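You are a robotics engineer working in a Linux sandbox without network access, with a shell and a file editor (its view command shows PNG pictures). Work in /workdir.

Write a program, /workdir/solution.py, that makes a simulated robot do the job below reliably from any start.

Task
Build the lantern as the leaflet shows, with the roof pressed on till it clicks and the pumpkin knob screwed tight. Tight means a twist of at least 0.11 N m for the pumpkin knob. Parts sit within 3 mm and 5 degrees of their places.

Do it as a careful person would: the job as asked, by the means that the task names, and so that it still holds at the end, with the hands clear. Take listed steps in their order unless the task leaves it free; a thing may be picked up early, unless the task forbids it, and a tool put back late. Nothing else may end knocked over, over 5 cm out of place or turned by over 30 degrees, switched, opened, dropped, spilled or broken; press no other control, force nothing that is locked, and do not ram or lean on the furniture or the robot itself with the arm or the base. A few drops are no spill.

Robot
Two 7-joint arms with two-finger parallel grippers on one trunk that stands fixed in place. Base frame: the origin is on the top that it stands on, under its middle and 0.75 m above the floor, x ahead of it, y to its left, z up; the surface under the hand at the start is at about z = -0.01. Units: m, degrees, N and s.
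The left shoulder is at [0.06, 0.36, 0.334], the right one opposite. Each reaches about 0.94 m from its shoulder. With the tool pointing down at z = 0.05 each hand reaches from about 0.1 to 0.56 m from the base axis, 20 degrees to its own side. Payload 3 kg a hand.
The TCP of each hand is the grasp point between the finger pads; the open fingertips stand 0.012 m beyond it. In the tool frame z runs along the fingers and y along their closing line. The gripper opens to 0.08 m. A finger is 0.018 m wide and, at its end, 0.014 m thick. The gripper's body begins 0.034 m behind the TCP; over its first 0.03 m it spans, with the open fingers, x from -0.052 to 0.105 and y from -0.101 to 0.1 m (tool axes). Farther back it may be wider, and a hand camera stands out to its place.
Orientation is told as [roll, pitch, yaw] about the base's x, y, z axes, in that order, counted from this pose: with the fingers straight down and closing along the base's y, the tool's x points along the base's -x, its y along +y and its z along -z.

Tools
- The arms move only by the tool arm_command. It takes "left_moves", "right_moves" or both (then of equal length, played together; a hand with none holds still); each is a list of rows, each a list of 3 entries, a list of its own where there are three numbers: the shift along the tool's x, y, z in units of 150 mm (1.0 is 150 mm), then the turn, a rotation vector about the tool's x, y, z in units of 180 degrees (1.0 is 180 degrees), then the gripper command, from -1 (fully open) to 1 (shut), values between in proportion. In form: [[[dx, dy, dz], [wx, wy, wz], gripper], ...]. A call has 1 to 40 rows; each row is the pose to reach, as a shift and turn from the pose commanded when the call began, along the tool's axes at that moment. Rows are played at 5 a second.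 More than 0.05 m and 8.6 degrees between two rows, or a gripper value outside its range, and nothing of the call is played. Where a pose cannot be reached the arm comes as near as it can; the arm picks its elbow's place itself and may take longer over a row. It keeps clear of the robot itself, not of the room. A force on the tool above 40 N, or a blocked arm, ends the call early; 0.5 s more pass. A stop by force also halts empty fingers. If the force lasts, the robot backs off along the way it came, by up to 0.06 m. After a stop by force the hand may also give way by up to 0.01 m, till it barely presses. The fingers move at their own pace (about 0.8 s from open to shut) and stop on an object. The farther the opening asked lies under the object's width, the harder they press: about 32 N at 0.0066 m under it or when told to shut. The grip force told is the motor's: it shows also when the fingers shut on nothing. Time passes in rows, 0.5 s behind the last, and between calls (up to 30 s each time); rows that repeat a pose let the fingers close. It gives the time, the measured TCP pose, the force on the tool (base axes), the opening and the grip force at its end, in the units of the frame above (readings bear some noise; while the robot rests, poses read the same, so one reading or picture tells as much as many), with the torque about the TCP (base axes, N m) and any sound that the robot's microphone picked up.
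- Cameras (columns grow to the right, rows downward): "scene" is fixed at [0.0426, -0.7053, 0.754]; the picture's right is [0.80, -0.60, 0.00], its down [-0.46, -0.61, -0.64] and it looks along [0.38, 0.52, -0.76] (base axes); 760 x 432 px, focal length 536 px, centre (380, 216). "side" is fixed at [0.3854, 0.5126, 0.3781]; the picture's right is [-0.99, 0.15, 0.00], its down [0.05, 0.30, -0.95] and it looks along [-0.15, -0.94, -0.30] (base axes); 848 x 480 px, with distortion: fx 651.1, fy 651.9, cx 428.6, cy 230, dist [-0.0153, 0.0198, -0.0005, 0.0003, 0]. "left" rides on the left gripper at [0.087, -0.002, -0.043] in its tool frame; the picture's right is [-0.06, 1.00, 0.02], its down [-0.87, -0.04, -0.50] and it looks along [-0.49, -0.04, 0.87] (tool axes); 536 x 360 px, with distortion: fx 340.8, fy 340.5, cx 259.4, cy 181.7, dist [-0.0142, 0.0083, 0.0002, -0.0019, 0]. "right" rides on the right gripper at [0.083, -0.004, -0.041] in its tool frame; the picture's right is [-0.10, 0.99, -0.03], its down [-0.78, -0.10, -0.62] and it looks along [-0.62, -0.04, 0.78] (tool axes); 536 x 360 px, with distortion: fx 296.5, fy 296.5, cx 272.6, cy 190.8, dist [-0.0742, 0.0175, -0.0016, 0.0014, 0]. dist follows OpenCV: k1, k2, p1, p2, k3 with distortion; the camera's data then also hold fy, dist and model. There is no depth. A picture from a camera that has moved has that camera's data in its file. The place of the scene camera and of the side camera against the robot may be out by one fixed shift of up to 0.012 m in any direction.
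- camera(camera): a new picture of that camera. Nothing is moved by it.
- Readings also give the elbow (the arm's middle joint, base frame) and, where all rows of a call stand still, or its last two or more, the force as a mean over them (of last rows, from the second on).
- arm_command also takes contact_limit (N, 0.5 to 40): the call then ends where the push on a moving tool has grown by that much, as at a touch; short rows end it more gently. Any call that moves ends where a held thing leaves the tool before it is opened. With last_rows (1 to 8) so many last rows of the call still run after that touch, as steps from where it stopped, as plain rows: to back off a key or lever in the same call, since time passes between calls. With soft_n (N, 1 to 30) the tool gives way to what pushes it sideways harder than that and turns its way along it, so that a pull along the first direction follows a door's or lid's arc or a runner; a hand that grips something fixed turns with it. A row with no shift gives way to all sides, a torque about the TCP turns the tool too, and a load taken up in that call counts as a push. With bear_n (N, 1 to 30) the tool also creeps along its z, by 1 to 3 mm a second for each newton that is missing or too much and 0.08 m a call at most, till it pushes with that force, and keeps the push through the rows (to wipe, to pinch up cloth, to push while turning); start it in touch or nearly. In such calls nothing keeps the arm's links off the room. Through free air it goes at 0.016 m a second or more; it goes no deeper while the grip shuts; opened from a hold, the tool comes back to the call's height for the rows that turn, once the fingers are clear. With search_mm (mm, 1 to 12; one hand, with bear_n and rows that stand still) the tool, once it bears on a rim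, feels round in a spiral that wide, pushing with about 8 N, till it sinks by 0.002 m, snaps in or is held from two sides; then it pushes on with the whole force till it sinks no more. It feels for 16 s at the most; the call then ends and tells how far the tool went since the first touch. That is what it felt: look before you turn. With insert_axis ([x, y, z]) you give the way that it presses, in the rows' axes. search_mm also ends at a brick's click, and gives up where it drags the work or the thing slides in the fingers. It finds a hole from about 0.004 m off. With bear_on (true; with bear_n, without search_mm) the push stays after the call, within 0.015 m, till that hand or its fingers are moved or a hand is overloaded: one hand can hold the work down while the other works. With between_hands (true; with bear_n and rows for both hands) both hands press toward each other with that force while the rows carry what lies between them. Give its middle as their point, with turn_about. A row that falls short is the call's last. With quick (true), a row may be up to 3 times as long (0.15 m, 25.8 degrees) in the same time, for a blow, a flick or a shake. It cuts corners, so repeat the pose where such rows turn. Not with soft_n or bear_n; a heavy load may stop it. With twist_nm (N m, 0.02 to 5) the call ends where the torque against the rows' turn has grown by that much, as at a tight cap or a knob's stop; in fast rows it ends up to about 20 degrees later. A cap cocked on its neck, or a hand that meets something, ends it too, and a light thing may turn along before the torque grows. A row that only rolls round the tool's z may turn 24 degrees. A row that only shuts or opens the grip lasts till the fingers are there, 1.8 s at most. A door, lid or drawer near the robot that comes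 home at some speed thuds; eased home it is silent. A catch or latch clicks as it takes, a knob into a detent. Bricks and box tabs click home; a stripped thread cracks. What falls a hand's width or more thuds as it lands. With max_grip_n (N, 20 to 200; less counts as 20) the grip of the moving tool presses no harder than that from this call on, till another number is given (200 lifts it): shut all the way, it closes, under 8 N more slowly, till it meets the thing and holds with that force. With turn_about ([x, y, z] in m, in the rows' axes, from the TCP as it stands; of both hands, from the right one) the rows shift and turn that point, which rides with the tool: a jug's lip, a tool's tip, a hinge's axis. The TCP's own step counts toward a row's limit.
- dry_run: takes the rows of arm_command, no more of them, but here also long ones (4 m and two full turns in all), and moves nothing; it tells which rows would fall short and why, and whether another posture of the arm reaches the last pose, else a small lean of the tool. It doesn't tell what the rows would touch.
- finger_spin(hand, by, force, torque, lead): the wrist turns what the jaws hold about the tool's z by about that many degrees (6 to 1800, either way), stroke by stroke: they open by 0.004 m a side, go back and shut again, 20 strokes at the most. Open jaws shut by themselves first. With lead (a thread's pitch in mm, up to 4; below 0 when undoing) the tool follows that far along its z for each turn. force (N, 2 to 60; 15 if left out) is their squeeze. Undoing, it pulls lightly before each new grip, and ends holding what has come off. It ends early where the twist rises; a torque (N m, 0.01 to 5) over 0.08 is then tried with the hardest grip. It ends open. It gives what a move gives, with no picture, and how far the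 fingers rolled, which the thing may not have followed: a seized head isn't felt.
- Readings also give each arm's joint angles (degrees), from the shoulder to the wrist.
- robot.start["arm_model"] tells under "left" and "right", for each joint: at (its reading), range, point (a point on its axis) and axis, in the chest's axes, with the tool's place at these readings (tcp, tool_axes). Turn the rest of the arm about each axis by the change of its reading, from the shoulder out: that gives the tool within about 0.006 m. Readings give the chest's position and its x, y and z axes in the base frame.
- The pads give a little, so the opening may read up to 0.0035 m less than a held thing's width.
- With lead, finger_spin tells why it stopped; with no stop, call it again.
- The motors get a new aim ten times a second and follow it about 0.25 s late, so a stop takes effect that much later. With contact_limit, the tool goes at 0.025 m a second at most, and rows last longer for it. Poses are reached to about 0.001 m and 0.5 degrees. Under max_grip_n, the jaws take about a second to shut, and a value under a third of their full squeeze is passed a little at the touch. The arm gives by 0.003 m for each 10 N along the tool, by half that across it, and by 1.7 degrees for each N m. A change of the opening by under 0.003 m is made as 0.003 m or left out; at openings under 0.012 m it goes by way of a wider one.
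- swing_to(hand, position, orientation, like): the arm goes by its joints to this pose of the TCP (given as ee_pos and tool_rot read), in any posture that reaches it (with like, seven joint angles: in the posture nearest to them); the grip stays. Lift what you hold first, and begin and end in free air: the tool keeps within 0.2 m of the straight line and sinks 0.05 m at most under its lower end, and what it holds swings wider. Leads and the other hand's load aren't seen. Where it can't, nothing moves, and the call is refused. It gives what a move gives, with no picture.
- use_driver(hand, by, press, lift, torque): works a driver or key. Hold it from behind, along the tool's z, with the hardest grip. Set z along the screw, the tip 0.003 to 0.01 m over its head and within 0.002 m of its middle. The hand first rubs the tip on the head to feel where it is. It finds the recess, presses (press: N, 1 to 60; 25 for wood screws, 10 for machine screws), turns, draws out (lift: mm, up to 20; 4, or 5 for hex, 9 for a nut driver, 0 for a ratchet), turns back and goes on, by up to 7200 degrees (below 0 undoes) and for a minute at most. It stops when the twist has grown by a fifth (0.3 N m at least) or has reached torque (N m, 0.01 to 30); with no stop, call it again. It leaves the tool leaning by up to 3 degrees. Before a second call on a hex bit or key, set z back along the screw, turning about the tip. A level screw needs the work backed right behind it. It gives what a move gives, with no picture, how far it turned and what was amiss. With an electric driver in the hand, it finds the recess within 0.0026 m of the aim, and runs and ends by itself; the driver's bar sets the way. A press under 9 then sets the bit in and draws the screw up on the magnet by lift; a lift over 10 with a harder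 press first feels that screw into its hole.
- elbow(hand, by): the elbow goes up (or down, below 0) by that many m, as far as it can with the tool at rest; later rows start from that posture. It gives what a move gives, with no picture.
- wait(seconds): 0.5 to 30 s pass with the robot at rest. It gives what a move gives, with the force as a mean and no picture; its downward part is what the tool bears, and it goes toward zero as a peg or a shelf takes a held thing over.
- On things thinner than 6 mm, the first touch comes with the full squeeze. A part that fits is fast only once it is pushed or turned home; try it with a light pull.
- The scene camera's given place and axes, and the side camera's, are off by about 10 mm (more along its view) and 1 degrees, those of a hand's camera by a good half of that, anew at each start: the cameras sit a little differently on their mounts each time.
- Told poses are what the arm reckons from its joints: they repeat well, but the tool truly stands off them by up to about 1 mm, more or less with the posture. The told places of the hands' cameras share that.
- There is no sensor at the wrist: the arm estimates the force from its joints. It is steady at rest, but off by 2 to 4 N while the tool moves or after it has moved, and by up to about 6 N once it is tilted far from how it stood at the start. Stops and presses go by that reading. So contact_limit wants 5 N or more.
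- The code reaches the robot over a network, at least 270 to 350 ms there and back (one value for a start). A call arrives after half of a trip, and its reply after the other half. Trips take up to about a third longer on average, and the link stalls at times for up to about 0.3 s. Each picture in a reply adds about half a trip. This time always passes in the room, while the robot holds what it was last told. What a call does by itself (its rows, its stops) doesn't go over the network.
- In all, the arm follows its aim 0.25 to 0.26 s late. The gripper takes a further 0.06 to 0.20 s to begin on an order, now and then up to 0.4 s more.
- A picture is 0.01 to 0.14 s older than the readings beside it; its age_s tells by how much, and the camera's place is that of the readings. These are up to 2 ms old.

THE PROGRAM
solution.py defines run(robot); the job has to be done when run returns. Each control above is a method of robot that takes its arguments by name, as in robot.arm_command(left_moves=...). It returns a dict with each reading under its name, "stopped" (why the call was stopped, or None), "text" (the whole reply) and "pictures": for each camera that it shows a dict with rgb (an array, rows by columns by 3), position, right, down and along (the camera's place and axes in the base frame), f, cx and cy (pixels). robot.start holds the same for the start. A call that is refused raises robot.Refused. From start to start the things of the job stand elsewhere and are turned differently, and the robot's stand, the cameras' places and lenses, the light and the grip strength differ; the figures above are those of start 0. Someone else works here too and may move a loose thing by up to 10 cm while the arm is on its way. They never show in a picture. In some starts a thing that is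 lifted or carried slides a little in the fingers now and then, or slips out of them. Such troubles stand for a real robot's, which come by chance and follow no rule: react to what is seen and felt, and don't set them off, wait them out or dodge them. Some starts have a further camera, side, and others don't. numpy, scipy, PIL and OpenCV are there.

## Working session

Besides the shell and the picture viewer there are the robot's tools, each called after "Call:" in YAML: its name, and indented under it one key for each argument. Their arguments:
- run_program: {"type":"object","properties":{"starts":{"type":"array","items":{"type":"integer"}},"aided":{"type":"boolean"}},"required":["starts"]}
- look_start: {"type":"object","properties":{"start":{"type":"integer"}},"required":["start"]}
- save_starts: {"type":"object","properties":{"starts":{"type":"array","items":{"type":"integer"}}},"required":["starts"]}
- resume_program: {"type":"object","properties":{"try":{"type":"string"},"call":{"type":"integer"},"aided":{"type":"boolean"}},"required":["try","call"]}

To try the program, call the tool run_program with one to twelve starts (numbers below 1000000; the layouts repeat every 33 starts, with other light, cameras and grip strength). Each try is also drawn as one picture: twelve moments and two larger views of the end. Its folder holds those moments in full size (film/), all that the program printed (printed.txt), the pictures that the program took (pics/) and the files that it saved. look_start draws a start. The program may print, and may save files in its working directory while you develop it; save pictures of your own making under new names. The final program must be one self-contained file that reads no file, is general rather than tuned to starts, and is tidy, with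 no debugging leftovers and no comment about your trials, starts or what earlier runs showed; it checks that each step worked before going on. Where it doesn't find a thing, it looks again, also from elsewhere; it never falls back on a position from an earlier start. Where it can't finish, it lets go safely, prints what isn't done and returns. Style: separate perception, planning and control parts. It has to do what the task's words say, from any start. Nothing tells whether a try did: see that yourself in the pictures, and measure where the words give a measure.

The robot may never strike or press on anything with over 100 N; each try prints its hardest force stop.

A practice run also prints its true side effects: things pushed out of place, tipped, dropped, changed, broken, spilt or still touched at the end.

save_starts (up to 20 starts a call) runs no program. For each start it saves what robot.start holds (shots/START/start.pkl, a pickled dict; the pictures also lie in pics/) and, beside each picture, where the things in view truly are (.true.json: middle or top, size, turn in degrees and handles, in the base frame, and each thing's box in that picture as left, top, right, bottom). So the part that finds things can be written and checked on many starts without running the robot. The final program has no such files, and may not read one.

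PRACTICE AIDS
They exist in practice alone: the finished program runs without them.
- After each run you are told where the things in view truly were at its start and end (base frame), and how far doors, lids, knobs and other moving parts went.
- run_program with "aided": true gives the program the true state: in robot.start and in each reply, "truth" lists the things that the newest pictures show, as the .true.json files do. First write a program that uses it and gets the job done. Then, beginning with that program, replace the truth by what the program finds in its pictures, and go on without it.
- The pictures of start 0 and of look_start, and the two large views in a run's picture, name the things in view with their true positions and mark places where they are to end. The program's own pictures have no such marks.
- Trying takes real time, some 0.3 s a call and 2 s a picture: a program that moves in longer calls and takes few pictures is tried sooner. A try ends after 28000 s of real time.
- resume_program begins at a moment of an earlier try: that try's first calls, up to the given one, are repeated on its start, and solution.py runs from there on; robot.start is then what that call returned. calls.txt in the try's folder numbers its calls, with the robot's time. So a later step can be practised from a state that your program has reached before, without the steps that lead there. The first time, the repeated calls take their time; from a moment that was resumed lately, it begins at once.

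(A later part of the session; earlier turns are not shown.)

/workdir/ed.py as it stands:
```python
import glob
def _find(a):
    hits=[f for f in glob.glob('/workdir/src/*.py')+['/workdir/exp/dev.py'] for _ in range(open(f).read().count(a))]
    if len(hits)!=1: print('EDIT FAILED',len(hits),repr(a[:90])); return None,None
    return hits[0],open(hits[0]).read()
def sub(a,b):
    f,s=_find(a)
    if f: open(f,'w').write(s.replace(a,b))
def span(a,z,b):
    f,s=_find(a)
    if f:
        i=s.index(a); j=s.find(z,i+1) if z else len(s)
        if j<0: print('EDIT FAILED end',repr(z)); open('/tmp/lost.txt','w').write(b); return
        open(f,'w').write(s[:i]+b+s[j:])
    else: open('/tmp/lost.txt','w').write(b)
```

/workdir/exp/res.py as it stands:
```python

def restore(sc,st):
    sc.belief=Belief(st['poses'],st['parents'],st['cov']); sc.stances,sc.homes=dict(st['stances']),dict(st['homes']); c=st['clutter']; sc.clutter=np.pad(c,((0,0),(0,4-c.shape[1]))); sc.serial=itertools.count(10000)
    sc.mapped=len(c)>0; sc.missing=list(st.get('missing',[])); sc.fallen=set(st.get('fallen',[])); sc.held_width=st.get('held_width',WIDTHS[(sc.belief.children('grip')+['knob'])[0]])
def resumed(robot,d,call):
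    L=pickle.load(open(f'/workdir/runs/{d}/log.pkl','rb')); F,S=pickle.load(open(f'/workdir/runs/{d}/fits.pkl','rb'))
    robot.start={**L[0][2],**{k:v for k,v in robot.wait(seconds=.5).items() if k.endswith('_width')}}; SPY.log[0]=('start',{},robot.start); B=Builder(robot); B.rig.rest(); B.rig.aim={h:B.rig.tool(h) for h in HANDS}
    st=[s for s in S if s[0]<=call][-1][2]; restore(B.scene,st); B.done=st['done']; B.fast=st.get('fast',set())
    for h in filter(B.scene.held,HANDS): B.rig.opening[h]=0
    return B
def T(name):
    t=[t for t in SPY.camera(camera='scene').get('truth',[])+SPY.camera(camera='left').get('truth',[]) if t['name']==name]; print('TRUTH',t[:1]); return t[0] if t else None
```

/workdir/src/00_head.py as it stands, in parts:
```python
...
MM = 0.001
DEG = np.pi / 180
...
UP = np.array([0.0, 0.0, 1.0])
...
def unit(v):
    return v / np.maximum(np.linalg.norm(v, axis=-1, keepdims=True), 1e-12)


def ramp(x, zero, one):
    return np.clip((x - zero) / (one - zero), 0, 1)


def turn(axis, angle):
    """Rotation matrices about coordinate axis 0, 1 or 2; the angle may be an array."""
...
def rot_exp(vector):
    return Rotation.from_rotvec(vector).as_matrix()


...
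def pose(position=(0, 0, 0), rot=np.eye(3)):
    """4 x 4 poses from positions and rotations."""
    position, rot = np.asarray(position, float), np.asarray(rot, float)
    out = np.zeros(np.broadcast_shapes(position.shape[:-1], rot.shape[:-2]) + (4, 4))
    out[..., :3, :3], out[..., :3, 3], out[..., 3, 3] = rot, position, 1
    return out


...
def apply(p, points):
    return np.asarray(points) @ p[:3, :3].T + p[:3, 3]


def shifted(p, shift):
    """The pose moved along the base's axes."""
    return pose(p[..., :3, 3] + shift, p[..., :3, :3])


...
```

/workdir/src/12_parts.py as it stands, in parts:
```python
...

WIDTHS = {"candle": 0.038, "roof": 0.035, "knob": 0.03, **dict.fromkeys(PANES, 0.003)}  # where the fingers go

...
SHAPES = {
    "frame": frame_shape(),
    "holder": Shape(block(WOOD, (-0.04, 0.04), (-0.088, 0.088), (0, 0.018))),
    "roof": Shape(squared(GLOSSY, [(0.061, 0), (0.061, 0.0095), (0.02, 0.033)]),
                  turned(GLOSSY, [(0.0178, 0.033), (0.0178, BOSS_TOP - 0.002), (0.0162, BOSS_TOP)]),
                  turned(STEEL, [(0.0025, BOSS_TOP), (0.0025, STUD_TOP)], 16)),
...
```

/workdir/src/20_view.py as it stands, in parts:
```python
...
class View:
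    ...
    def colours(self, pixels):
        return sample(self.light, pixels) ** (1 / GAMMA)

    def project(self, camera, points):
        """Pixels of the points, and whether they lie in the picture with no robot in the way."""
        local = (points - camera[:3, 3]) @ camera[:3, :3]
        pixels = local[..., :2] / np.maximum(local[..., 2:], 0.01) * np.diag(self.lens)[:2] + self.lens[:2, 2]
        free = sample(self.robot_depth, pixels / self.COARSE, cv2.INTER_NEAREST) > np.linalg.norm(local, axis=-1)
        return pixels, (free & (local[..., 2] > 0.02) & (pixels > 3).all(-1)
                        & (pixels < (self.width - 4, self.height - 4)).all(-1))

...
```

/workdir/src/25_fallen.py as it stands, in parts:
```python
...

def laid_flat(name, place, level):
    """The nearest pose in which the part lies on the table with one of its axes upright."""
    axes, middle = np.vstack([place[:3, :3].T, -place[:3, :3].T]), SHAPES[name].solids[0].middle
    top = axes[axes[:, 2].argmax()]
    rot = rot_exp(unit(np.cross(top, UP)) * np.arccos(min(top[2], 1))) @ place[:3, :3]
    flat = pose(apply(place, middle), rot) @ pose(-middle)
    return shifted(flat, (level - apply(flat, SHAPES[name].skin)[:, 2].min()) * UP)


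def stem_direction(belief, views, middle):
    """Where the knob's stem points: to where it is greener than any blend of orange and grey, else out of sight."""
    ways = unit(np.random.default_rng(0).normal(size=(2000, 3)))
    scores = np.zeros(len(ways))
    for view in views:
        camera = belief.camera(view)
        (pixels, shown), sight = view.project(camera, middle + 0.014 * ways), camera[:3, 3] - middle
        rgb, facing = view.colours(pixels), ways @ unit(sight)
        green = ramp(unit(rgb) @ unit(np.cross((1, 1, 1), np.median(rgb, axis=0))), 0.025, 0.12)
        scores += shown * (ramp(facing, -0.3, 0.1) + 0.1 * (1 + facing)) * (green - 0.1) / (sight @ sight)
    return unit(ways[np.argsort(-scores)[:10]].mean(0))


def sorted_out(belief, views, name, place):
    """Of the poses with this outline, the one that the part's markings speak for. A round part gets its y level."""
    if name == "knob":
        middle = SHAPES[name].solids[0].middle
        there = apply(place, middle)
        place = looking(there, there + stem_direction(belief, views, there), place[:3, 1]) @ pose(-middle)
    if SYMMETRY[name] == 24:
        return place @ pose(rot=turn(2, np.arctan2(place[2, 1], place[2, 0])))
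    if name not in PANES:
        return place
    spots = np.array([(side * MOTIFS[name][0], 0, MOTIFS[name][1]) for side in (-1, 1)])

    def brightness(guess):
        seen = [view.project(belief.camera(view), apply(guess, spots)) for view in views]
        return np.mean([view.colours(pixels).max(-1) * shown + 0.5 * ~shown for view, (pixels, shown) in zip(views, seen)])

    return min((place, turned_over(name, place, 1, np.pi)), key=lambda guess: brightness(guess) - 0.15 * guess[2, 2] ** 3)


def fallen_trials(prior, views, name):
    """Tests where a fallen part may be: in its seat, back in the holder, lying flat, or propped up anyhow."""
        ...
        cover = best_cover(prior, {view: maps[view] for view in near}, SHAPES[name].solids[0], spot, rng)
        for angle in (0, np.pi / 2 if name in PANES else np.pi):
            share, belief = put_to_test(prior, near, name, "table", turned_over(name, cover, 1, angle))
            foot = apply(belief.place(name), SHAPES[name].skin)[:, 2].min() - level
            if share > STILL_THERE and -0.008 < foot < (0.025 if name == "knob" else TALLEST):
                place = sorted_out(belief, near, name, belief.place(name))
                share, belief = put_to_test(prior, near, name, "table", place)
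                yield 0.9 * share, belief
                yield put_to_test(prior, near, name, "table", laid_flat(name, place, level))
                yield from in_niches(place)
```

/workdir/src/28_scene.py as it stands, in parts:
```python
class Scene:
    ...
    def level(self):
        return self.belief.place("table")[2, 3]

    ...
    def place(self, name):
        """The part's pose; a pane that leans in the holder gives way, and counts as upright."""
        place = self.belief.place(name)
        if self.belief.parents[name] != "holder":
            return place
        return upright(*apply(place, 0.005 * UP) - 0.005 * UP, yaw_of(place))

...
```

```bash
cd /workdir && cat src/24_search.py src/40_rig.py && cat t24.py
```

```text
# What gives a part away from afar: colours, the height at which they show, and their patch's size.
CUES = {"frame": ((GOLD, 0.02, 0.016), (BLACK, 0.014, 0.035)),
        "holder": tuple((colour, 0.055, 0.06) for colour in PANES.values()),
        "roof": ((BLACK, 0.015, 0.035),), "candle": ((CREAM, 0.035, 0.014),), "knob": ((ORANGE, 0.013, 0.011),),
        **{name: ((colour, 0.02, 0.03),) for name, colour in PANES.items()}}
SYMMETRY = {"frame": 4, "roof": 4, "candle": 24, "knob": 24, "holder": 2, **dict.fromkeys(PANES, 2)}
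IN_HOLDER = spread(1.5, 0.7, 0.7, 5, 0.3, 0.7)
SEATED = spread(0.5, 0.5, 3, 0.7, 0.7, 0.5)
CONFIRMED, STILL_THERE = 0.55, 0.42  # shares of an outline: to find a part, and to keep it


def play(name, parent, local):
    """The doubt about a part at rest: it is small for the ways in which its support holds it."""
    if parent != "table":
        return IN_HOLDER if parent == "holder" else SEATED
    up = abs(local[2, :3])
    flat = up.max() > np.cos(0.3 * DEG) and apply(local, SHAPES[name].skin)[:, 2].min() < 0.002
    doubt = spread(*(6 - 5.8 * up), *(6 * up)) if flat else spread(6, 6, 6, 8, 8, 8)
    return doubt * (1, 1, 1, 1, 1, SYMMETRY[name] < 24)


def table_grid(corners, cell, z):
    xs, ys = (np.arange(low, high, cell) for low, high in np.transpose(corners))
    return np.stack(np.meshgrid(xs, ys, [z], indexing="ij"), -1)[:, :, 0]


def colour_at(belief, views, colour, points):
    """How much the points show the colour, as a mean over the views that see them."""
    total, count = np.zeros((2,) + points.shape[:-1])
    for view in views:
        pixels, shown = view.project(belief.camera(view), points)
        if shown.any():
            total[shown] += likeness(colour, view.colours(pixels[shown]))
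            count += shown
    return total / np.maximum(count, min(2, len(views)))


def likely_spots(belief, views, name, count, cell=0.005):
    """The places on the table that have the most of the part's colours in a patch of its size."""
    grid = table_grid(TABLE, cell, belief.place("table")[2, 3])
    cue = 1.0
    for colour, height, size in CUES[name]:
        like = colour_at(belief, views, colour, grid + height * UP)
        patch, around = (ndimage.gaussian_filter(like, k * size / cell) for k in (1, 1.8))
        cue = cue * np.maximum(patch - around, 0.1 * patch)
    peaks = (cue == ndimage.maximum_filter(cue, 9)) & (cue > 0.1 ** len(CUES[name]) * cue.max())
    return grid[peaks][np.argsort(-cue[peaks])[:count]]


def nearest_views(belief, views, spot, count):
    """The views that show the place best."""
    ring = spot + turn(2, np.arange(8) * np.pi / 4) @ (0.04, 0, 0.03)
    merit = np.array([view.project(belief.camera(view), ring)[1].mean() ** 2
                      / np.linalg.norm(belief.camera(view)[:3, 3] - spot) for view in views])
    return [views[k] for k in np.argsort(-merit)[:count] if merit[k] > 0]


def best_overlay(belief, views, shape, guesses):
    """The guessed pose, and shift of it, whose outline best divides the shape's colours from others."""
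    span = 0.35 * shape.radius + 0.005
    shifts = table_grid([(-span, -span), (span, span)], span / 6.5, 0.0).reshape(-1, 3)
    scores = np.zeros((len(guesses), len(shifts)))
    for (k, guess), view in itertools.product(enumerate(guesses), views):
        camera = belief.camera(view)
        rim = span / 8
        points, outward, colours = shape.outline(apply(inverse(guess), camera[:3, 3]), shape.radius / 8, rim)
        sides = apply(guess, [points - rim * outward, points + rim * outward])
        pixels, shown = view.project(camera, np.swapaxes(sides, 0, 1)[:, :, None] + shifts)
        like = likenesses(colours, view.colours(pixels))
        scores[k] += ((like[:, 0] - like[:, 1]) * shown.all(1)).mean(0)
    k, shift = np.unravel_index(scores.argmax(), scores.shape)
    return shifted(guesses[k], shifts[shift])


def fill_holder(belief, views, panes):
    """Puts each pane into the holder's slot that shows its colour."""
    upper_half = np.array(list(itertools.product(np.linspace(-0.04, 0.04, 7), (-0.003, 0.003), (0.06, 0.072))))
    spots = np.array([apply(belief.place("holder") @ slot, upper_half) for slot in HOLDER_SLOTS])
    match = np.array([colour_at(belief, views, PANES[pane], spots).mean(1) for pane in panes])
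    for pane, slot in zip(panes, linear_sum_assignment(-match)[1]):
        belief.put(pane, "holder", HOLDER_SLOTS[slot], IN_HOLDER)


def group_of(belief, name):
    """The part with all that it carries: their names, and one shape for them."""
    if name not in belief.poses:
        return ([name, *PANES], FULL_HOLDER) if name == "holder" else ([name], SHAPES[name])
    group, back = [part for part in belief.parts() if name in belief.chain(part)], inverse(belief.place(name))
    return group, Shape(*(Solid(solid.colour, apply(back @ belief.place(part), solid.corners))
                          for part in group for solid in SHAPES[part].solids))


def standing_guesses(prior, views, name):
    """Poses in which the part, with all that it carries, may stand upright on the table."""
    group, shape = group_of(prior, name)
    spots, yaws = likely_spots(prior, views, name, 10), np.arange(0, 2 * np.pi / SYMMETRY[name], 15 * DEG)
    if name in prior.poses and len(group) > 1:
        spots = prior.place(name)[:3, 3] + table_grid([(-0.1, -0.1), (0.11, 0.11)], 0.066, 0.0).reshape(-1, 3)
        yaws = yaw_of(prior.place(name)) + np.arange(-3, 4) * 15 * DEG
    taken = [prior.place(part)[:3, 3] for part in prior.children("table") if part != name]
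    for spot in spots:
        near = nearest_views(prior, views, spot, 3)
        if near and all(np.linalg.norm(spot - place) > 0.03 for place in taken):
            yield best_overlay(prior, near, shape, pose(spot, turn(2, yaws)))


def put_to_test(prior, views, name, parent, guess):
    """Fits the part from a guessed pose. Returns the share of its outline that is confirmed, and the belief."""
    belief, near, local = prior.copy(), nearest_views(prior, views, guess[:3, 3], 5), inverse(prior.place(parent)) @ guess
    belief.put(name, parent, local, play(name, parent, local))
    if name == "holder" and name not in prior.poses:
        fill_holder(belief, near or views, list(PANES))
    elif name == "holder":
        for pane in belief.children(name):
            belief.loosen(pane, IN_HOLDER)
    belief, tally = fit(belief, near, group_of(prior, name)[0], (10, 7, 4, 2, 2))
    shown = any(in_view(belief, view, name) > 0.75 for view in near)
    return shown * np.mean([support(counts) for counts in tally.values() if counts.any()] or [0]), belief


def find(prior, views, name, fallen):
    """Searches the table for a part. Returns the belief with it, or None."""
    found = list(fallen_trials(prior, views, name)) if fallen else []
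    if not fallen or name in ("candle", "roof"):
        found += [put_to_test(prior, views, name, "table", guess) for guess in standing_guesses(prior, views, name)]
    share, belief = max(found, key=lambda entry: entry[0], default=(0, None))
    DEBUG("find", name, [entry[0] for entry in found])
    return belief if share > CONFIRMED else None


# ======================================================================================
# CONTROL
# ======================================================================================

class Setback(Exception):
    """A step did not work out; another attempt may."""


class NoWay(Setback):
    """An arm cannot get to where it should go."""


class Rig:
    """The robot's calls, in poses and metres."""

    GIVE = 0.0003  # metres for each newton along the tool

    def __init__(self, robot):
        self.robot, self.reading, self.clicked = robot, robot.start, False
        self.arms = {hand: Arm(hand, robot.start) for hand in HANDS}
        self.aim = {hand: self.tool(hand) for hand in HANDS}
        self.opening = {hand: self.width(hand) for hand in HANDS}

    def tool(self, hand):
        return tool_pose(self.reading, hand)

    def joints(self, hand):
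        return self.arms[hand].from_reading(self.reading[hand + "_joint angles"])

    def width(self, hand):
        return self.reading[hand + "_gripper_width"]

    def force(self, hand):
        return np.array(self.reading[hand + "_contact_force"])

    def twist(self, hand):
        return self.reading[hand + "_torque"][2]

    def balls(self):
        return np.vstack([TRUNK] + [rows for hand, arm in self.arms.items()
                                   for rows in (arm.foot, arm.balls(self.joints(hand), arm.gripper(self.width(hand))))])

    def rest(self, seconds=0.5):
        self.reading = self.robot.wait(seconds=seconds)

    def picture(self, hand):
        return self.robot.camera(camera=hand)["pictures"][hand]

    def _rows(self, hand, poses, step, hold):
        here, axes = self.aim[hand], self.aim[hand][:3, :3]
        rows, last, grip = [], np.zeros(6), float(np.clip(1 - self.opening[hand] / 0.04, -1, 1))
        for target in poses:
            move = np.append((target[:3, 3] - here[:3, 3]) @ axes, rot_log(axes.T @ target[:3, :3]))
            count = max(np.linalg.norm((move - last)[:3]) / step, np.linalg.norm((move - last)[3:]) / (8 * DEG))
            rows += list(np.linspace(last, move, int(count) + 2)[1:])
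            last = move
        return {hand + "_moves": [[(row[:3] / 0.15).tolist(), (row[3:] / np.pi).tolist(), grip]
                                  for row in rows + [last] * hold]}

    def _call(self, control, **arguments):
        try:
            return control(**arguments)
        except self.robot.Refused as refusal:
            raise Setback(f"the robot refused: {refusal}") from None

    def can_go(self, hand, *poses):
        reply = self._call(self.robot.dry_run, **self._rows(hand, poses, 0.02, 0))
        return not any("fall short" in key for key in reply)

    def go(self, hand, *poses, step=0.012, hold=1, **options):
        """Moves the tool in straight lines through the poses. Returns why it stopped early, if it did."""
        self.reading = self._call(self.robot.arm_command, **self._rows(hand, poses, step, hold), **options)
        self.clicked |= any(sound in str(self.reading.get("heard")) for sound in ("snap", "click"))
        stopped = self.reading["stopped"] or next((key for key in self.reading if "out of reach" in key), None)
        self.aim[hand] = self.tool(hand) if stopped else poses[-1]
        return stopped

    def grip(self, hand, opening):
        self.opening[hand] = opening
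        self.go(hand, self.aim[hand])

    def swing(self, hand, stops):
        """Moves the joints straight through the postures. Returns the posture that it could not pass, if any."""
        arm, path = self.arms[hand], [self.joints(hand)]
        for stop in stops:
            path += list(np.linspace(path[-1], stop, int(abs(stop - path[-1])[:6].max() / (70 * DEG)) + 2)[1:])
        for last, q in zip(path, path[1:]):
            tool = arm.tool(q)
            angles = Rotation.from_matrix(tool[:3, :3] @ TOOL_DOWN).as_euler("xyz", degrees=True)
            try:
                self.reading = self.robot.swing_to(hand=hand, position=tool[:3, 3].tolist(),
                                                   orientation=angles.tolist(), like=arm.to_reading(q).tolist())
            except self.robot.Refused:
                return (last + q) / 2
            self.aim[hand] = self.tool(hand)
            if self.reading["stopped"]:
                raise Setback(f"a swing fell short: {self.reading['stopped']}")
            if gap(self.tool(hand), tool)[0] > 0.01 or abs(self.joints(hand) - q)[[1, 3, 5]].max() > 12 * DEG:
                return (last + q) / 2
            self.aim[hand] = tool
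        return None


"""t24.py RUN:NAME:calls : fallen search on given views"""
from t5lib import *
a=sys.argv[1].split(':'); d=rundir(a[0]); L=load(d); F,S=pickle.load(open(d+'/fits.pkl','rb')); name=a[1]+' pane'*(a[1]+' pane' in PANES)
lo,hi=map(int,a[2].split('-')); cams=[k for k,(n,kw,r) in enumerate(L) if n=='camera' and kw['camera']!='scene' and lo<=k<=hi]
sc=Scene(); restore(sc,[s for s in S if s[0]<cams[0]][-1][2]); rig=Rig(Fake(L[0][2])); sc.lose(name); V=[]
for k in cams:
    rig.reading=[r for c,_,r in L[:k] if isinstance(r,dict) and 'left_ee_pos' in r][-1]; h=L[k][1]['camera']; p=L[k][2]['pictures'][h]; B=rig.arms[h].bracket
    V.append(View(p,h,sc.stand(h,rig.joints(h),camera_pose(p)@inverse(B)),B,rig.balls(),sc.belief.places()))
print(a[0],name,cams,[(t['centre'],t['tilt']) for k in cams for t in L[k][2]['truth'] if t['name']==TN[name]][:1])
res=list(fallen_trials(sc.belief,V,name))
for s,b in sorted(res,key=lambda e:-e[0])[:int(os.environ.get('K',3))]:
    P=b.place(name); print('  %.2f'%s,b.parents[name],(apply(P,SHAPES[name].middle)/MM).round(1),'lean %.0f'%(lean_of(P)/DEG),'z',P[:3,2].round(2))
b=max(res,key=lambda e:e[0])[1]; mont([draw(b,v,[name]) for v in V],'v/a.png',2,700)
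```

```bash
cd /workdir && cat crop2.py && python3 crop2.py knob 37_6:640-650 37_6:896-906 37_6:993-1005 37_6:1028-1038 37_6:1057-1060 36_6:499-507 36_20:538-545 && cat par
```

```text
"""crop2.py NAME RUN:n,n ... : crops round a true place, several runs"""
from lib import *
name=TN[sys.argv[1]]; ims=[]
for a in sys.argv[2:]:
    r,ns=a.split(':'); L=load(rundir(r)); lo,hi=map(int,ns.split('-'))
    for n in range(lo,hi+1):
        if L[n][0]!='camera' or L[n][1]['camera']=='scene': continue
        p=list(L[n][2]['pictures'].values())[0]; T=[t for t in L[n][2]['truth'] if t['name']==name]
        if not T: continue
        l=apply(inverse(camera_pose(p)),T[0]['centre']); c=(l[0]/l[2]*p['f']+p['cx'],l[1]/l[2]*p['f']+p['cy']); R=int(max(T[0]['size'])*2.6/l[2]*p['f'])
        if l[2]<.03 or not(0<c[0]<536 and 0<c[1]<360): continue
        im=cv2.resize(cv2.getRectSubPix(p['rgb'][...,::-1].copy(),(R,R),c),(260,260),interpolation=cv2.INTER_CUBIC); cv2.putText(im,f'{r} {n} t{T[0]["tilt"]:.0f}',(3,22),0,.6,(0,255,255),2); ims.append(im)
mont(ims,"v/a.png",7,200)
#!/bin/bash
# par SCRIPT args... : runs the script once per arg, two at a time
s=$1; shift; echo $@ | tr ' ' '\n' | timeout 570 xargs -P2 -I{} sh -c "python3 $s {} 2>&1 | grep -v '\^\^' | tail -${N:-6} | cut -c1-${W:-400} > /tmp/par_{}.txt"; for n in $@; do cat /tmp/par_$n.txt; done
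```

View /workdir/v/a.png

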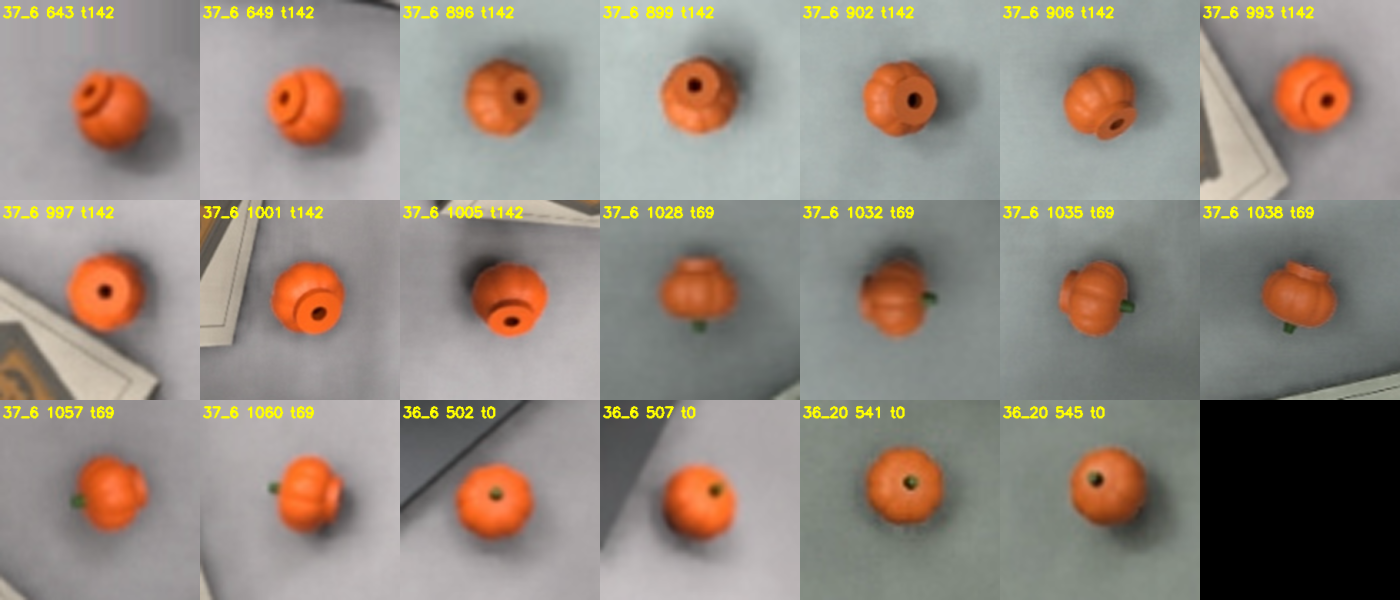

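```bash
cd /workdir && cat > /tmp/e.py <<'EOF'
from ed import *
span('def stem_direction(belief, views, middle):','def sorted_out(','''def stem_direction(belief, views, middle):
    """Where the knob's stem points: to a spot greener than any blend of orange and grey, and away from its dark bore."""
    ways = unit(np.random.default_rng(0).normal(size=(3000, 3)))
    scores = np.zeros(len(ways))
    for view in views:
        camera = belief.camera(view)
        pixels, shown = view.project(camera, middle + np.multiply.outer((0.014, -0.013), ways))
        (stem, bore), sight = view.colours(pixels), camera[:3, 3] - middle
        orange, facing = np.median(stem, axis=0), ways @ unit(sight)
        green = ramp(unit(stem) @ unit(np.cross((1, 1, 1), orange)), 0.025, 0.12)
        dark = ramp(bore[:, 0] / orange[0], 0.8, 0.4) * ramp(unit(bore) @ unit(orange), 0.88, 0.95)
        scores += shown.all(0) * ((ramp(facing, -0.3, 0.1) + 0.1 * (1 + facing)) * (green - 0.1)
                                  + ramp(-facing, 0.2, 0.5) * (dark - 0.1)) / (sight @ sight)
    at_rest = ramp(abs(np.arccos(ways[:, 2:]) - KNOB_LEANS).min(1), 20 * DEG, 8 * DEG)
    return unit(ways[np.argsort(-scores * (1 + 2 * at_rest))[:10]].mean(0))


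''')
sub('''WIDTHS = {''','''KNOB_LEANS = np.array([0, 69, 142]) * DEG  # it comes to rest on its foot, on its side or on its stem
WIDTHS = {''')
EOF
PYTHONPATH=. python3 /tmp/e.py; ./mk exp/dev.py; cat t5lib.py | head -20; K=2 N=3 ./par t24.py 36_6:knob:499-507 36_6:knob:552-558 36_6:knob:560-566 36_20:knob:538-545 36_20:knob:570-578 37_6:knob:640-650 37_6:knob:896-900 37_6:knob:901-906 37_6:knob:993-998 37_6:knob:1000-1005 37_6:knob:1028-1032 37_6:knob:1034-1038 37_6:knob:1057-1060
```

```text
import lib; from lib import *
ON_TABLE=play("frame","table",pose()); exec(open("/workdir/exp/res.py").read())
def truth_scene(n):
    S=pickle.load(open(f'shots/{n}/start.pkl','rb')); T=truth(n); D={t['name']:t for t in T}
    sc=Scene(); z=D['lantern frame']['foot_top_z'][0]; b=sc.belief; b.poses['table']=pose((0,0,z))
    for k,v in TN.items():
        if v in D: b.put(k,'table',upright(*D[v]['centre'][:2],.007*(k in PANES),D[v]['yaw']*DEG),ON_TABLE)
    pp=np.array([b.poses[k][:3,3] for k in PANES]); b.put('holder','table',upright(*pp.mean(0)[:2],0,yaw_of(b.poses['green pane'])),ON_TABLE)
    for k in PANES:
        l=inverse(b.poses['holder'])@b.poses[k]; b.put(k,'holder',min(HOLDER_SLOTS,key=lambda s:abs(s[1,3]-l[1,3])),ON_TABLE)
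    sc.homes={k:b.place(k)[:3,3] for k in b.children('table')}
    P=[]
    for t in T:
        if t['name'] in TN.values(): continue
        s=np.array(t['size'])/2; X=upright(*t['centre'][:2],z,t['yaw']*DEG)
        if 'leaflet' in t['name']: P.append(apply(X,[(x,-.0965-.004+h*.577,h) for x in np.arange(-.215,.215,.008) for h in np.arange(0,.28,.007)]))
        else: P.append(apply(X,block(0,(-s[0],s[0]),(-s[1],s[1]),(0,min(.165,2*(t['foot_top_z'][1]-z)))).skin(.008)))
    sc.clutter=np.pad(np.vstack(P),((0,0),(0,1))); sc.mapped=True; sc.missing=[]
    return Planner({h:Arm(h,S) for h in HANDS},sc)
def desc(m):
36_6 knob [502, 507] [([0.185, -0.407, 0.006], 0)]
  0.88 table [ 185.3 -407.8    6.6] lean 0 z [-0. -0.  1.]
  0.88 table [ 185.1 -407.8    6.6] lean 0 z [-0.  0.  1.]
36_6 knob [554, 558] [([0.319, -0.152, 0.006], 0)]
  0.86 table [ 318.8 -152.2    6.6] lean 0 z [-0. -0.  1.]
  0.86 table [ 318.9 -152.2    6.6] lean 0 z [-0.  0.  1.]
36_6 knob [562, 566] [([0.319, -0.152, 0.006], 0)]
  0.93 table [ 318.3 -151.8    6.7] lean 0 z [0. 0. 1.]
  0.93 table [ 318.3 -151.8    6.7] lean 0 z [0. 0. 1.]
36_20 knob [541, 545] [([0.035, -0.516, 0.014], 0)]
  0.88 table [  34.1 -515.7   14. ] lean 0 z [-0.  0.  1.]
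  0.86 table [  34.3 -515.7   14. ] lean 0 z [-0.  0.  1.]
36_20 knob [574, 578] [([0.033, -0.517, 0.014], 0)]
  0.86 table [  33.  -516.6   13.9] lean 0 z [-0. -0.  1.]
  0.84 table [  33.  -516.8   14. ] lean 0 z [0. 0. 1.]
37_6 knob [640, 643, 646, 649] [([0.015, -0.501, 0.004], 142)]
  0.68 table [  11.6 -499.     7.1] lean 97 z [-0.76  0.64 -0.12]
  0.66 table [  11.7 -499.1    7.2] lean 90 z [-0.79  0.62 -0.  ]
37_6 knob [896, 899] [([0.258, -0.086, 0.004], 142)]
  0.87 table [259.  -85.7   5.9] lean 180 z [-0. -0. -1.]
  0.87 table [259.1 -85.6   5.9] lean 180 z [ 0.  0. -1.]
37_6 knob [902, 906] [([0.258, -0.086, 0.004], 142)]
  0.86 table [258.2 -85.4   5.9] lean 180 z [ 0.  0. -1.]
  0.86 table [258.2 -85.4   5.9] lean 180 z [ 0. -0. -1.]
37_6 knob [993, 997] [([0.465, -0.094, 0.004], 142)]
  0.82 table [463.7 -93.7   5.9] lean 180 z [ 0. -0. -1.]
  0.80 table [463.7 -93.8   5.9] lean 180 z [ 0. -0. -1.]
37_6 knob [1001, 1005] [([0.465, -0.094, 0.004], 142)]
  0.83 table [465.2 -93.9   5.2] lean 145 z [ 0.5  -0.27 -0.82]
  0.82 table [465.2 -93.8   5.2] lean 145 z [ 0.5  -0.27 -0.82]
37_6 knob [1028, 1032] [([0.435, -0.106, 0.007], 69)]
  0.77 table [ 434.9 -106.5    7.1] lean 90 z [ 0.76 -0.65 -0.  ]
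  0.74 table [ 434.9 -106.9    7.1] lean 71 z [ 0.73 -0.6   0.33]
37_6 knob [1035, 1038] [([0.435, -0.106, 0.007], 69)]
  0.79 table [ 435.2 -106.9    7.2] lean 64 z [ 0.7  -0.57  0.43]
  0.77 table [ 435.2 -106.9    7.2] lean 64 z [ 0.7  -0.57  0.43]
37_6 knob [1057, 1060] [([0.435, -0.106, 0.007], 69)]
  0.79 table [ 435.1 -107.     8.2] lean 61 z [ 0.68 -0.56  0.48]
  0.76 table [ 435.3 -107.1    7.9] lean 62 z [ 0.67 -0.57  0.47]
```

```bash
cd /workdir && cat > /tmp/e.py <<'EOF'
from ed import *
span('def laid_flat(name, place, level):','def stem_direction(','''def laid_down(name, place, top, level=0.0):
    """The part turned about its middle until that direction points up, and lowered to the level."""
    middle = SHAPES[name].solids[0].middle
    rot = rot_exp(unit(np.cross(top, UP)) * np.arccos(np.clip(top[2], -1, 1))) @ place[:3, :3]
    flat = pose(apply(place, middle), rot) @ pose(-middle)
    return shifted(flat, (level - apply(flat, SHAPES[name].skin)[:, 2].min()) * UP)


def at_rest(name, place, level):
    """The nearest pose in which the part lies still on the table."""
    tops = (turn(1, KNOB_LEANS) @ UP if name == "knob" else np.vstack([np.eye(3), -np.eye(3)])) @ place[:3, :3].T
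    return laid_down(name, place, tops[tops[:, 2].argmax()], level)


''')
sub('''    at_rest = ramp(abs(np.arccos(ways[:, 2:]) - KNOB_LEANS).min(1), 20 * DEG, 8 * DEG)
    return unit(ways[np.argsort(-scores * (1 + 2 * at_rest))[:10]].mean(0))''','''    steady = ramp(abs(np.arccos(ways[:, 2:]) - KNOB_LEANS).min(1), 20 * DEG, 8 * DEG)
    return unit(ways[np.argsort(-scores * (1 + 2 * steady))[:10]].mean(0))''')
sub('laid_flat(name, place, level))','at_rest(name, place, level))')
EOF
PYTHONPATH=. python3 /tmp/e.py; ./mk exp/dev.py; cat > /tmp/t24b.py <<'EOF'
import t5lib, lib, sys
src=open('t24.py').read()
src=src.replace("res=list(fallen_trials","""G=fallen_trials.__globals__; _sd=G['stem_direction']
def sd(b,v,m):
    w=_sd(b,v,m); print('   mid',(m/MM).round(1),'way',w.round(2),len(v)); return w
G['stem_direction']=sd
res=list(fallen_trials""")
exec(src)
EOF
cp /tmp/t24b.py t24b.py; K=3 N=12 ./par t24b.py 37_6:knob:640-650 37_6:knob:896-900 37_6:knob:993-998 37_6:knob:1028-1032
```

```text
37_6 knob [640, 643, 646, 649] [([0.015, -0.501, 0.004], 142)]
   mid [  13.7 -501.3    6.7] way [-0.82  0.58 -0.03] 2
   mid [  14.3 -501.6    7.2] way [-0.79  0.6  -0.07] 2
  0.68 table [  11.4 -498.4    8.5] lean 69 z [-0.66  0.66  0.37]
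  0.68 table [  11.6 -499.     7.1] lean 97 z [-0.76  0.64 -0.12]
  0.61 table [  11.3 -499.     9.2] lean 68 z [-0.71  0.6   0.38]
37_6 knob [896, 899] [([0.258, -0.086, 0.004], 142)]
   mid [258.8 -85.5   5.8] way [-0.59 -0.12 -0.8 ] 2
   mid [258.7 -85.7   5.5] way [-0.6  -0.14 -0.78] 2
   mid [ 530.8 -342.6    5.7] way [-0.48 -0.4  -0.78] 1
   mid [ 530.5 -343.5    5.5] way [-0.53 -0.42 -0.74] 1
   mid [ 557.2 -261.7    4.8] way [0.04 0.13 0.99] 1
   mid [ 556.4 -262.6    6. ] way [ 0.36 -0.24  0.9 ] 1
  0.85 table [257.6 -85.8   3.7] lean 146 z [-0.54 -0.14 -0.83]
  0.85 table [257.6 -85.8   3.6] lean 145 z [-0.55 -0.13 -0.82]
  0.76 table [257.7 -85.8   3.7] lean 146 z [-0.54 -0.14 -0.83]
37_6 knob [993, 997] [([0.465, -0.094, 0.004], 142)]
   mid [464.3 -94.    5.1] way [ 0.46 -0.34 -0.82] 2
   mid [464.4 -93.9   5. ] way [ 0.46 -0.34 -0.82] 2
   mid [ 540.2 -353.1    6.3] way [ 0.61 -0.72 -0.31] 1
   mid [ 540.2 -353.2    5.9] way [ 0.77 -0.63 -0.14] 1
   mid [ 681.8 -399.1    3.8] way [ 0.4  -0.45  0.8 ] 1
   mid [ 682.2 -400.4    5. ] way [-0.76  0.63 -0.16] 1
  0.85 table [465.3 -94.3   3.8] lean 143 z [ 0.52 -0.32 -0.79]
  0.85 table [465.3 -94.3   3.8] lean 143 z [ 0.52 -0.32 -0.79]
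  0.76 table [465.3 -94.3   3.8] lean 144 z [ 0.5  -0.31 -0.81]
37_6 knob [1028, 1032] [([0.435, -0.106, 0.007], 69)]
   mid [ 433.6 -105.5    5.4] way [ 0.72 -0.61  0.34] 2
   mid [ 432.1 -105.     6.8] way [ 0.77 -0.58  0.28] 2
   mid [513.4 157.1   9.7] way [ 0.48  0.37 -0.8 ] 1
   mid [513.9 156.6   8.1] way [ 0.52  0.32 -0.79] 1
  0.79 table [ 435.1 -106.9    7.4] lean 68 z [ 0.73 -0.56  0.38]
  0.76 table [ 435.  -106.7    7.6] lean 68 z [ 0.76 -0.54  0.37]
  0.74 table [ 434.9 -106.9    7.1] lean 71 z [ 0.73 -0.6   0.33]
```

```bash
cd /workdir && cat > t24c.py <<'EOF'
import t5lib, lib, sys
src=open('t24.py').read()
src=src.replace("res=list(fallen_trials","""G=fallen_trials.__globals__; _sd=G['stem_direction']
def sd(belief,views,middle):
    w=_sd(belief,views,middle); print('   mid',(middle/MM).round(1),'way',w.round(2),len(views))
    ways = unit(np.random.default_rng(0).normal(size=(3000, 3)))
    for view in views:
        camera = belief.camera(view)
        pixels, shown = view.project(camera, middle + np.multiply.outer((0.014, -0.013), ways))
        (stem, bore), sight = view.colours(pixels), camera[:3, 3] - middle
        orange, facing = np.median(stem, axis=0), ways @ unit(sight)
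        g=unit(stem) @ unit(np.cross((1, 1, 1), orange)); d=np.where(facing<-.3,bore[:, 0] / orange[0],9); k=d.argmin()
        print('     sight',unit(sight).round(2),'%.2f'%np.linalg.norm(sight),'green %.3f'%g.max(),ways[g.argmax()].round(2),'dark %.2f'%d[k],ways[k].round(2),'facing %.2f'%facing[k],'chroma %.2f'%(unit(bore[k])@unit(orange)))
    return w
G['stem_direction']=sd
res=list(fallen_trials""")
exec(src)
EOF
K=1 N=40 ./par t24c.py 37_6:knob:640-650 37_6:knob:896-900 37_6:knob:1000-1005 36_20:knob:538-545 | grep -A2 -E "^3|\] 2$" | cut -c1-170
```

```text
37_6 knob [640, 643, 646, 649] [([0.015, -0.501, 0.004], 142)]
   mid [  13.7 -501.3    6.7] way [-0.82  0.58 -0.03] 2
     sight [ 0.18 -0.23  0.96] 0.51 green 0.041 [-0.49  0.2   0.85] dark 0.72 [-0.85  0.52 -0.04] facing -0.31 chroma 1.00
     sight [ 0.39 -0.12  0.91] 0.53 green 0.028 [-0.44  0.2   0.88] dark 0.66 [-0.81  0.58  0.09] facing -0.31 chroma 1.00
   mid [  14.3 -501.6    7.2] way [-0.79  0.6  -0.07] 2
     sight [ 0.18 -0.23  0.96] 0.51 green 0.047 [-0.78  0.51 -0.37] dark 0.69 [-0.81  0.59 -0.05] facing -0.33 chroma 1.00
     sight [ 0.39 -0.12  0.91] 0.53 green 0.037 [-0.41  0.24  0.88] dark 0.63 [-0.81  0.58  0.09] facing -0.31 chroma 1.00
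--
37_6 knob [896, 899] [([0.258, -0.086, 0.004], 142)]
   mid [258.8 -85.5   5.8] way [-0.59 -0.12 -0.8 ] 2
     sight [ 0.48 -0.16  0.86] 0.39 green 0.007 [0.4  0.59 0.7 ] dark 0.37 [-0.59 -0.11 -0.8 ] facing -0.96 chroma 0.99
     sight [0.05 0.26 0.97] 0.39 green 0.012 [ 0.12 -0.47  0.87] dark 0.41 [-0.59 -0.11 -0.8 ] facing -0.83 chroma 0.98
   mid [258.7 -85.7   5.5] way [-0.6  -0.14 -0.78] 2
     sight [ 0.48 -0.16  0.86] 0.39 green 0.007 [-0.25  0.86 -0.44] dark 0.39 [-0.59 -0.11 -0.8 ] facing -0.96 chroma 0.99
     sight [0.05 0.26 0.97] 0.39 green 0.012 [ 0.12 -0.47  0.87] dark 0.41 [-0.59 -0.11 -0.8 ] facing -0.83 chroma 0.98
--
37_6 knob [1001, 1005] [([0.465, -0.094, 0.004], 142)]
   mid [464.2 -93.5   6.3] way [ 0.49 -0.3  -0.82] 2
     sight [-0.17 -0.14  0.97] 0.20 green 0.017 [ 0.29 -0.56 -0.78] dark 0.27 [ 0.45 -0.22 -0.86] facing -0.89 chroma 0.98
     sight [0.25 0.46 0.85] 0.25 green 0.027 [ 0.21 -0.44  0.87] dark 0.33 [ 0.45 -0.28 -0.85] facing -0.74 chroma 0.97
   mid [464.3 -93.4   7. ] way [ 0.49 -0.3  -0.82] 2
     sight [-0.18 -0.15  0.97] 0.20 green 0.017 [-0.32  0.61  0.73] dark 0.31 [ 0.45 -0.22 -0.86] facing -0.89 chroma 0.98
     sight [0.25 0.46 0.85] 0.25 green 0.026 [ 0.21 -0.44  0.87] dark 0.33 [ 0.45 -0.28 -0.85] facing -0.74 chroma 0.97
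--
36_20 knob [541, 545] [([0.035, -0.516, 0.014], 0)]
   mid [  34.5 -515.5   13.1] way [-0.03  0.01  1.  ] 2
     sight [0.46 0.15 0.87] 0.39 green 0.087 [-0.81 -0.26 -0.53] dark 0.41 [-0.06 -0.05 -1.  ] facing -0.91 chroma 0.96
     sight [-0.19 -0.17  0.97] 0.39 green 0.109 [-0.06 -0.02  1.  ] dark 0.47 [ 0.12  0.08 -0.99] facing -0.99 chroma 0.99
   mid [  34.3 -515.9   14.4] way [-0.    0.02  1.  ] 2
     sight [0.46 0.15 0.87] 0.39 green 0.077 [-0.75 -0.14 -0.64] dark 0.33 [-0.2  -0.07 -0.98] facing -0.96 chroma 0.99
     sight [-0.19 -0.17  0.97] 0.39 green 0.106 [-0.06 -0.02  1.  ] dark 0.47 [ 0.12  0.08 -0.99] facing -0.99 chroma 0.99
```

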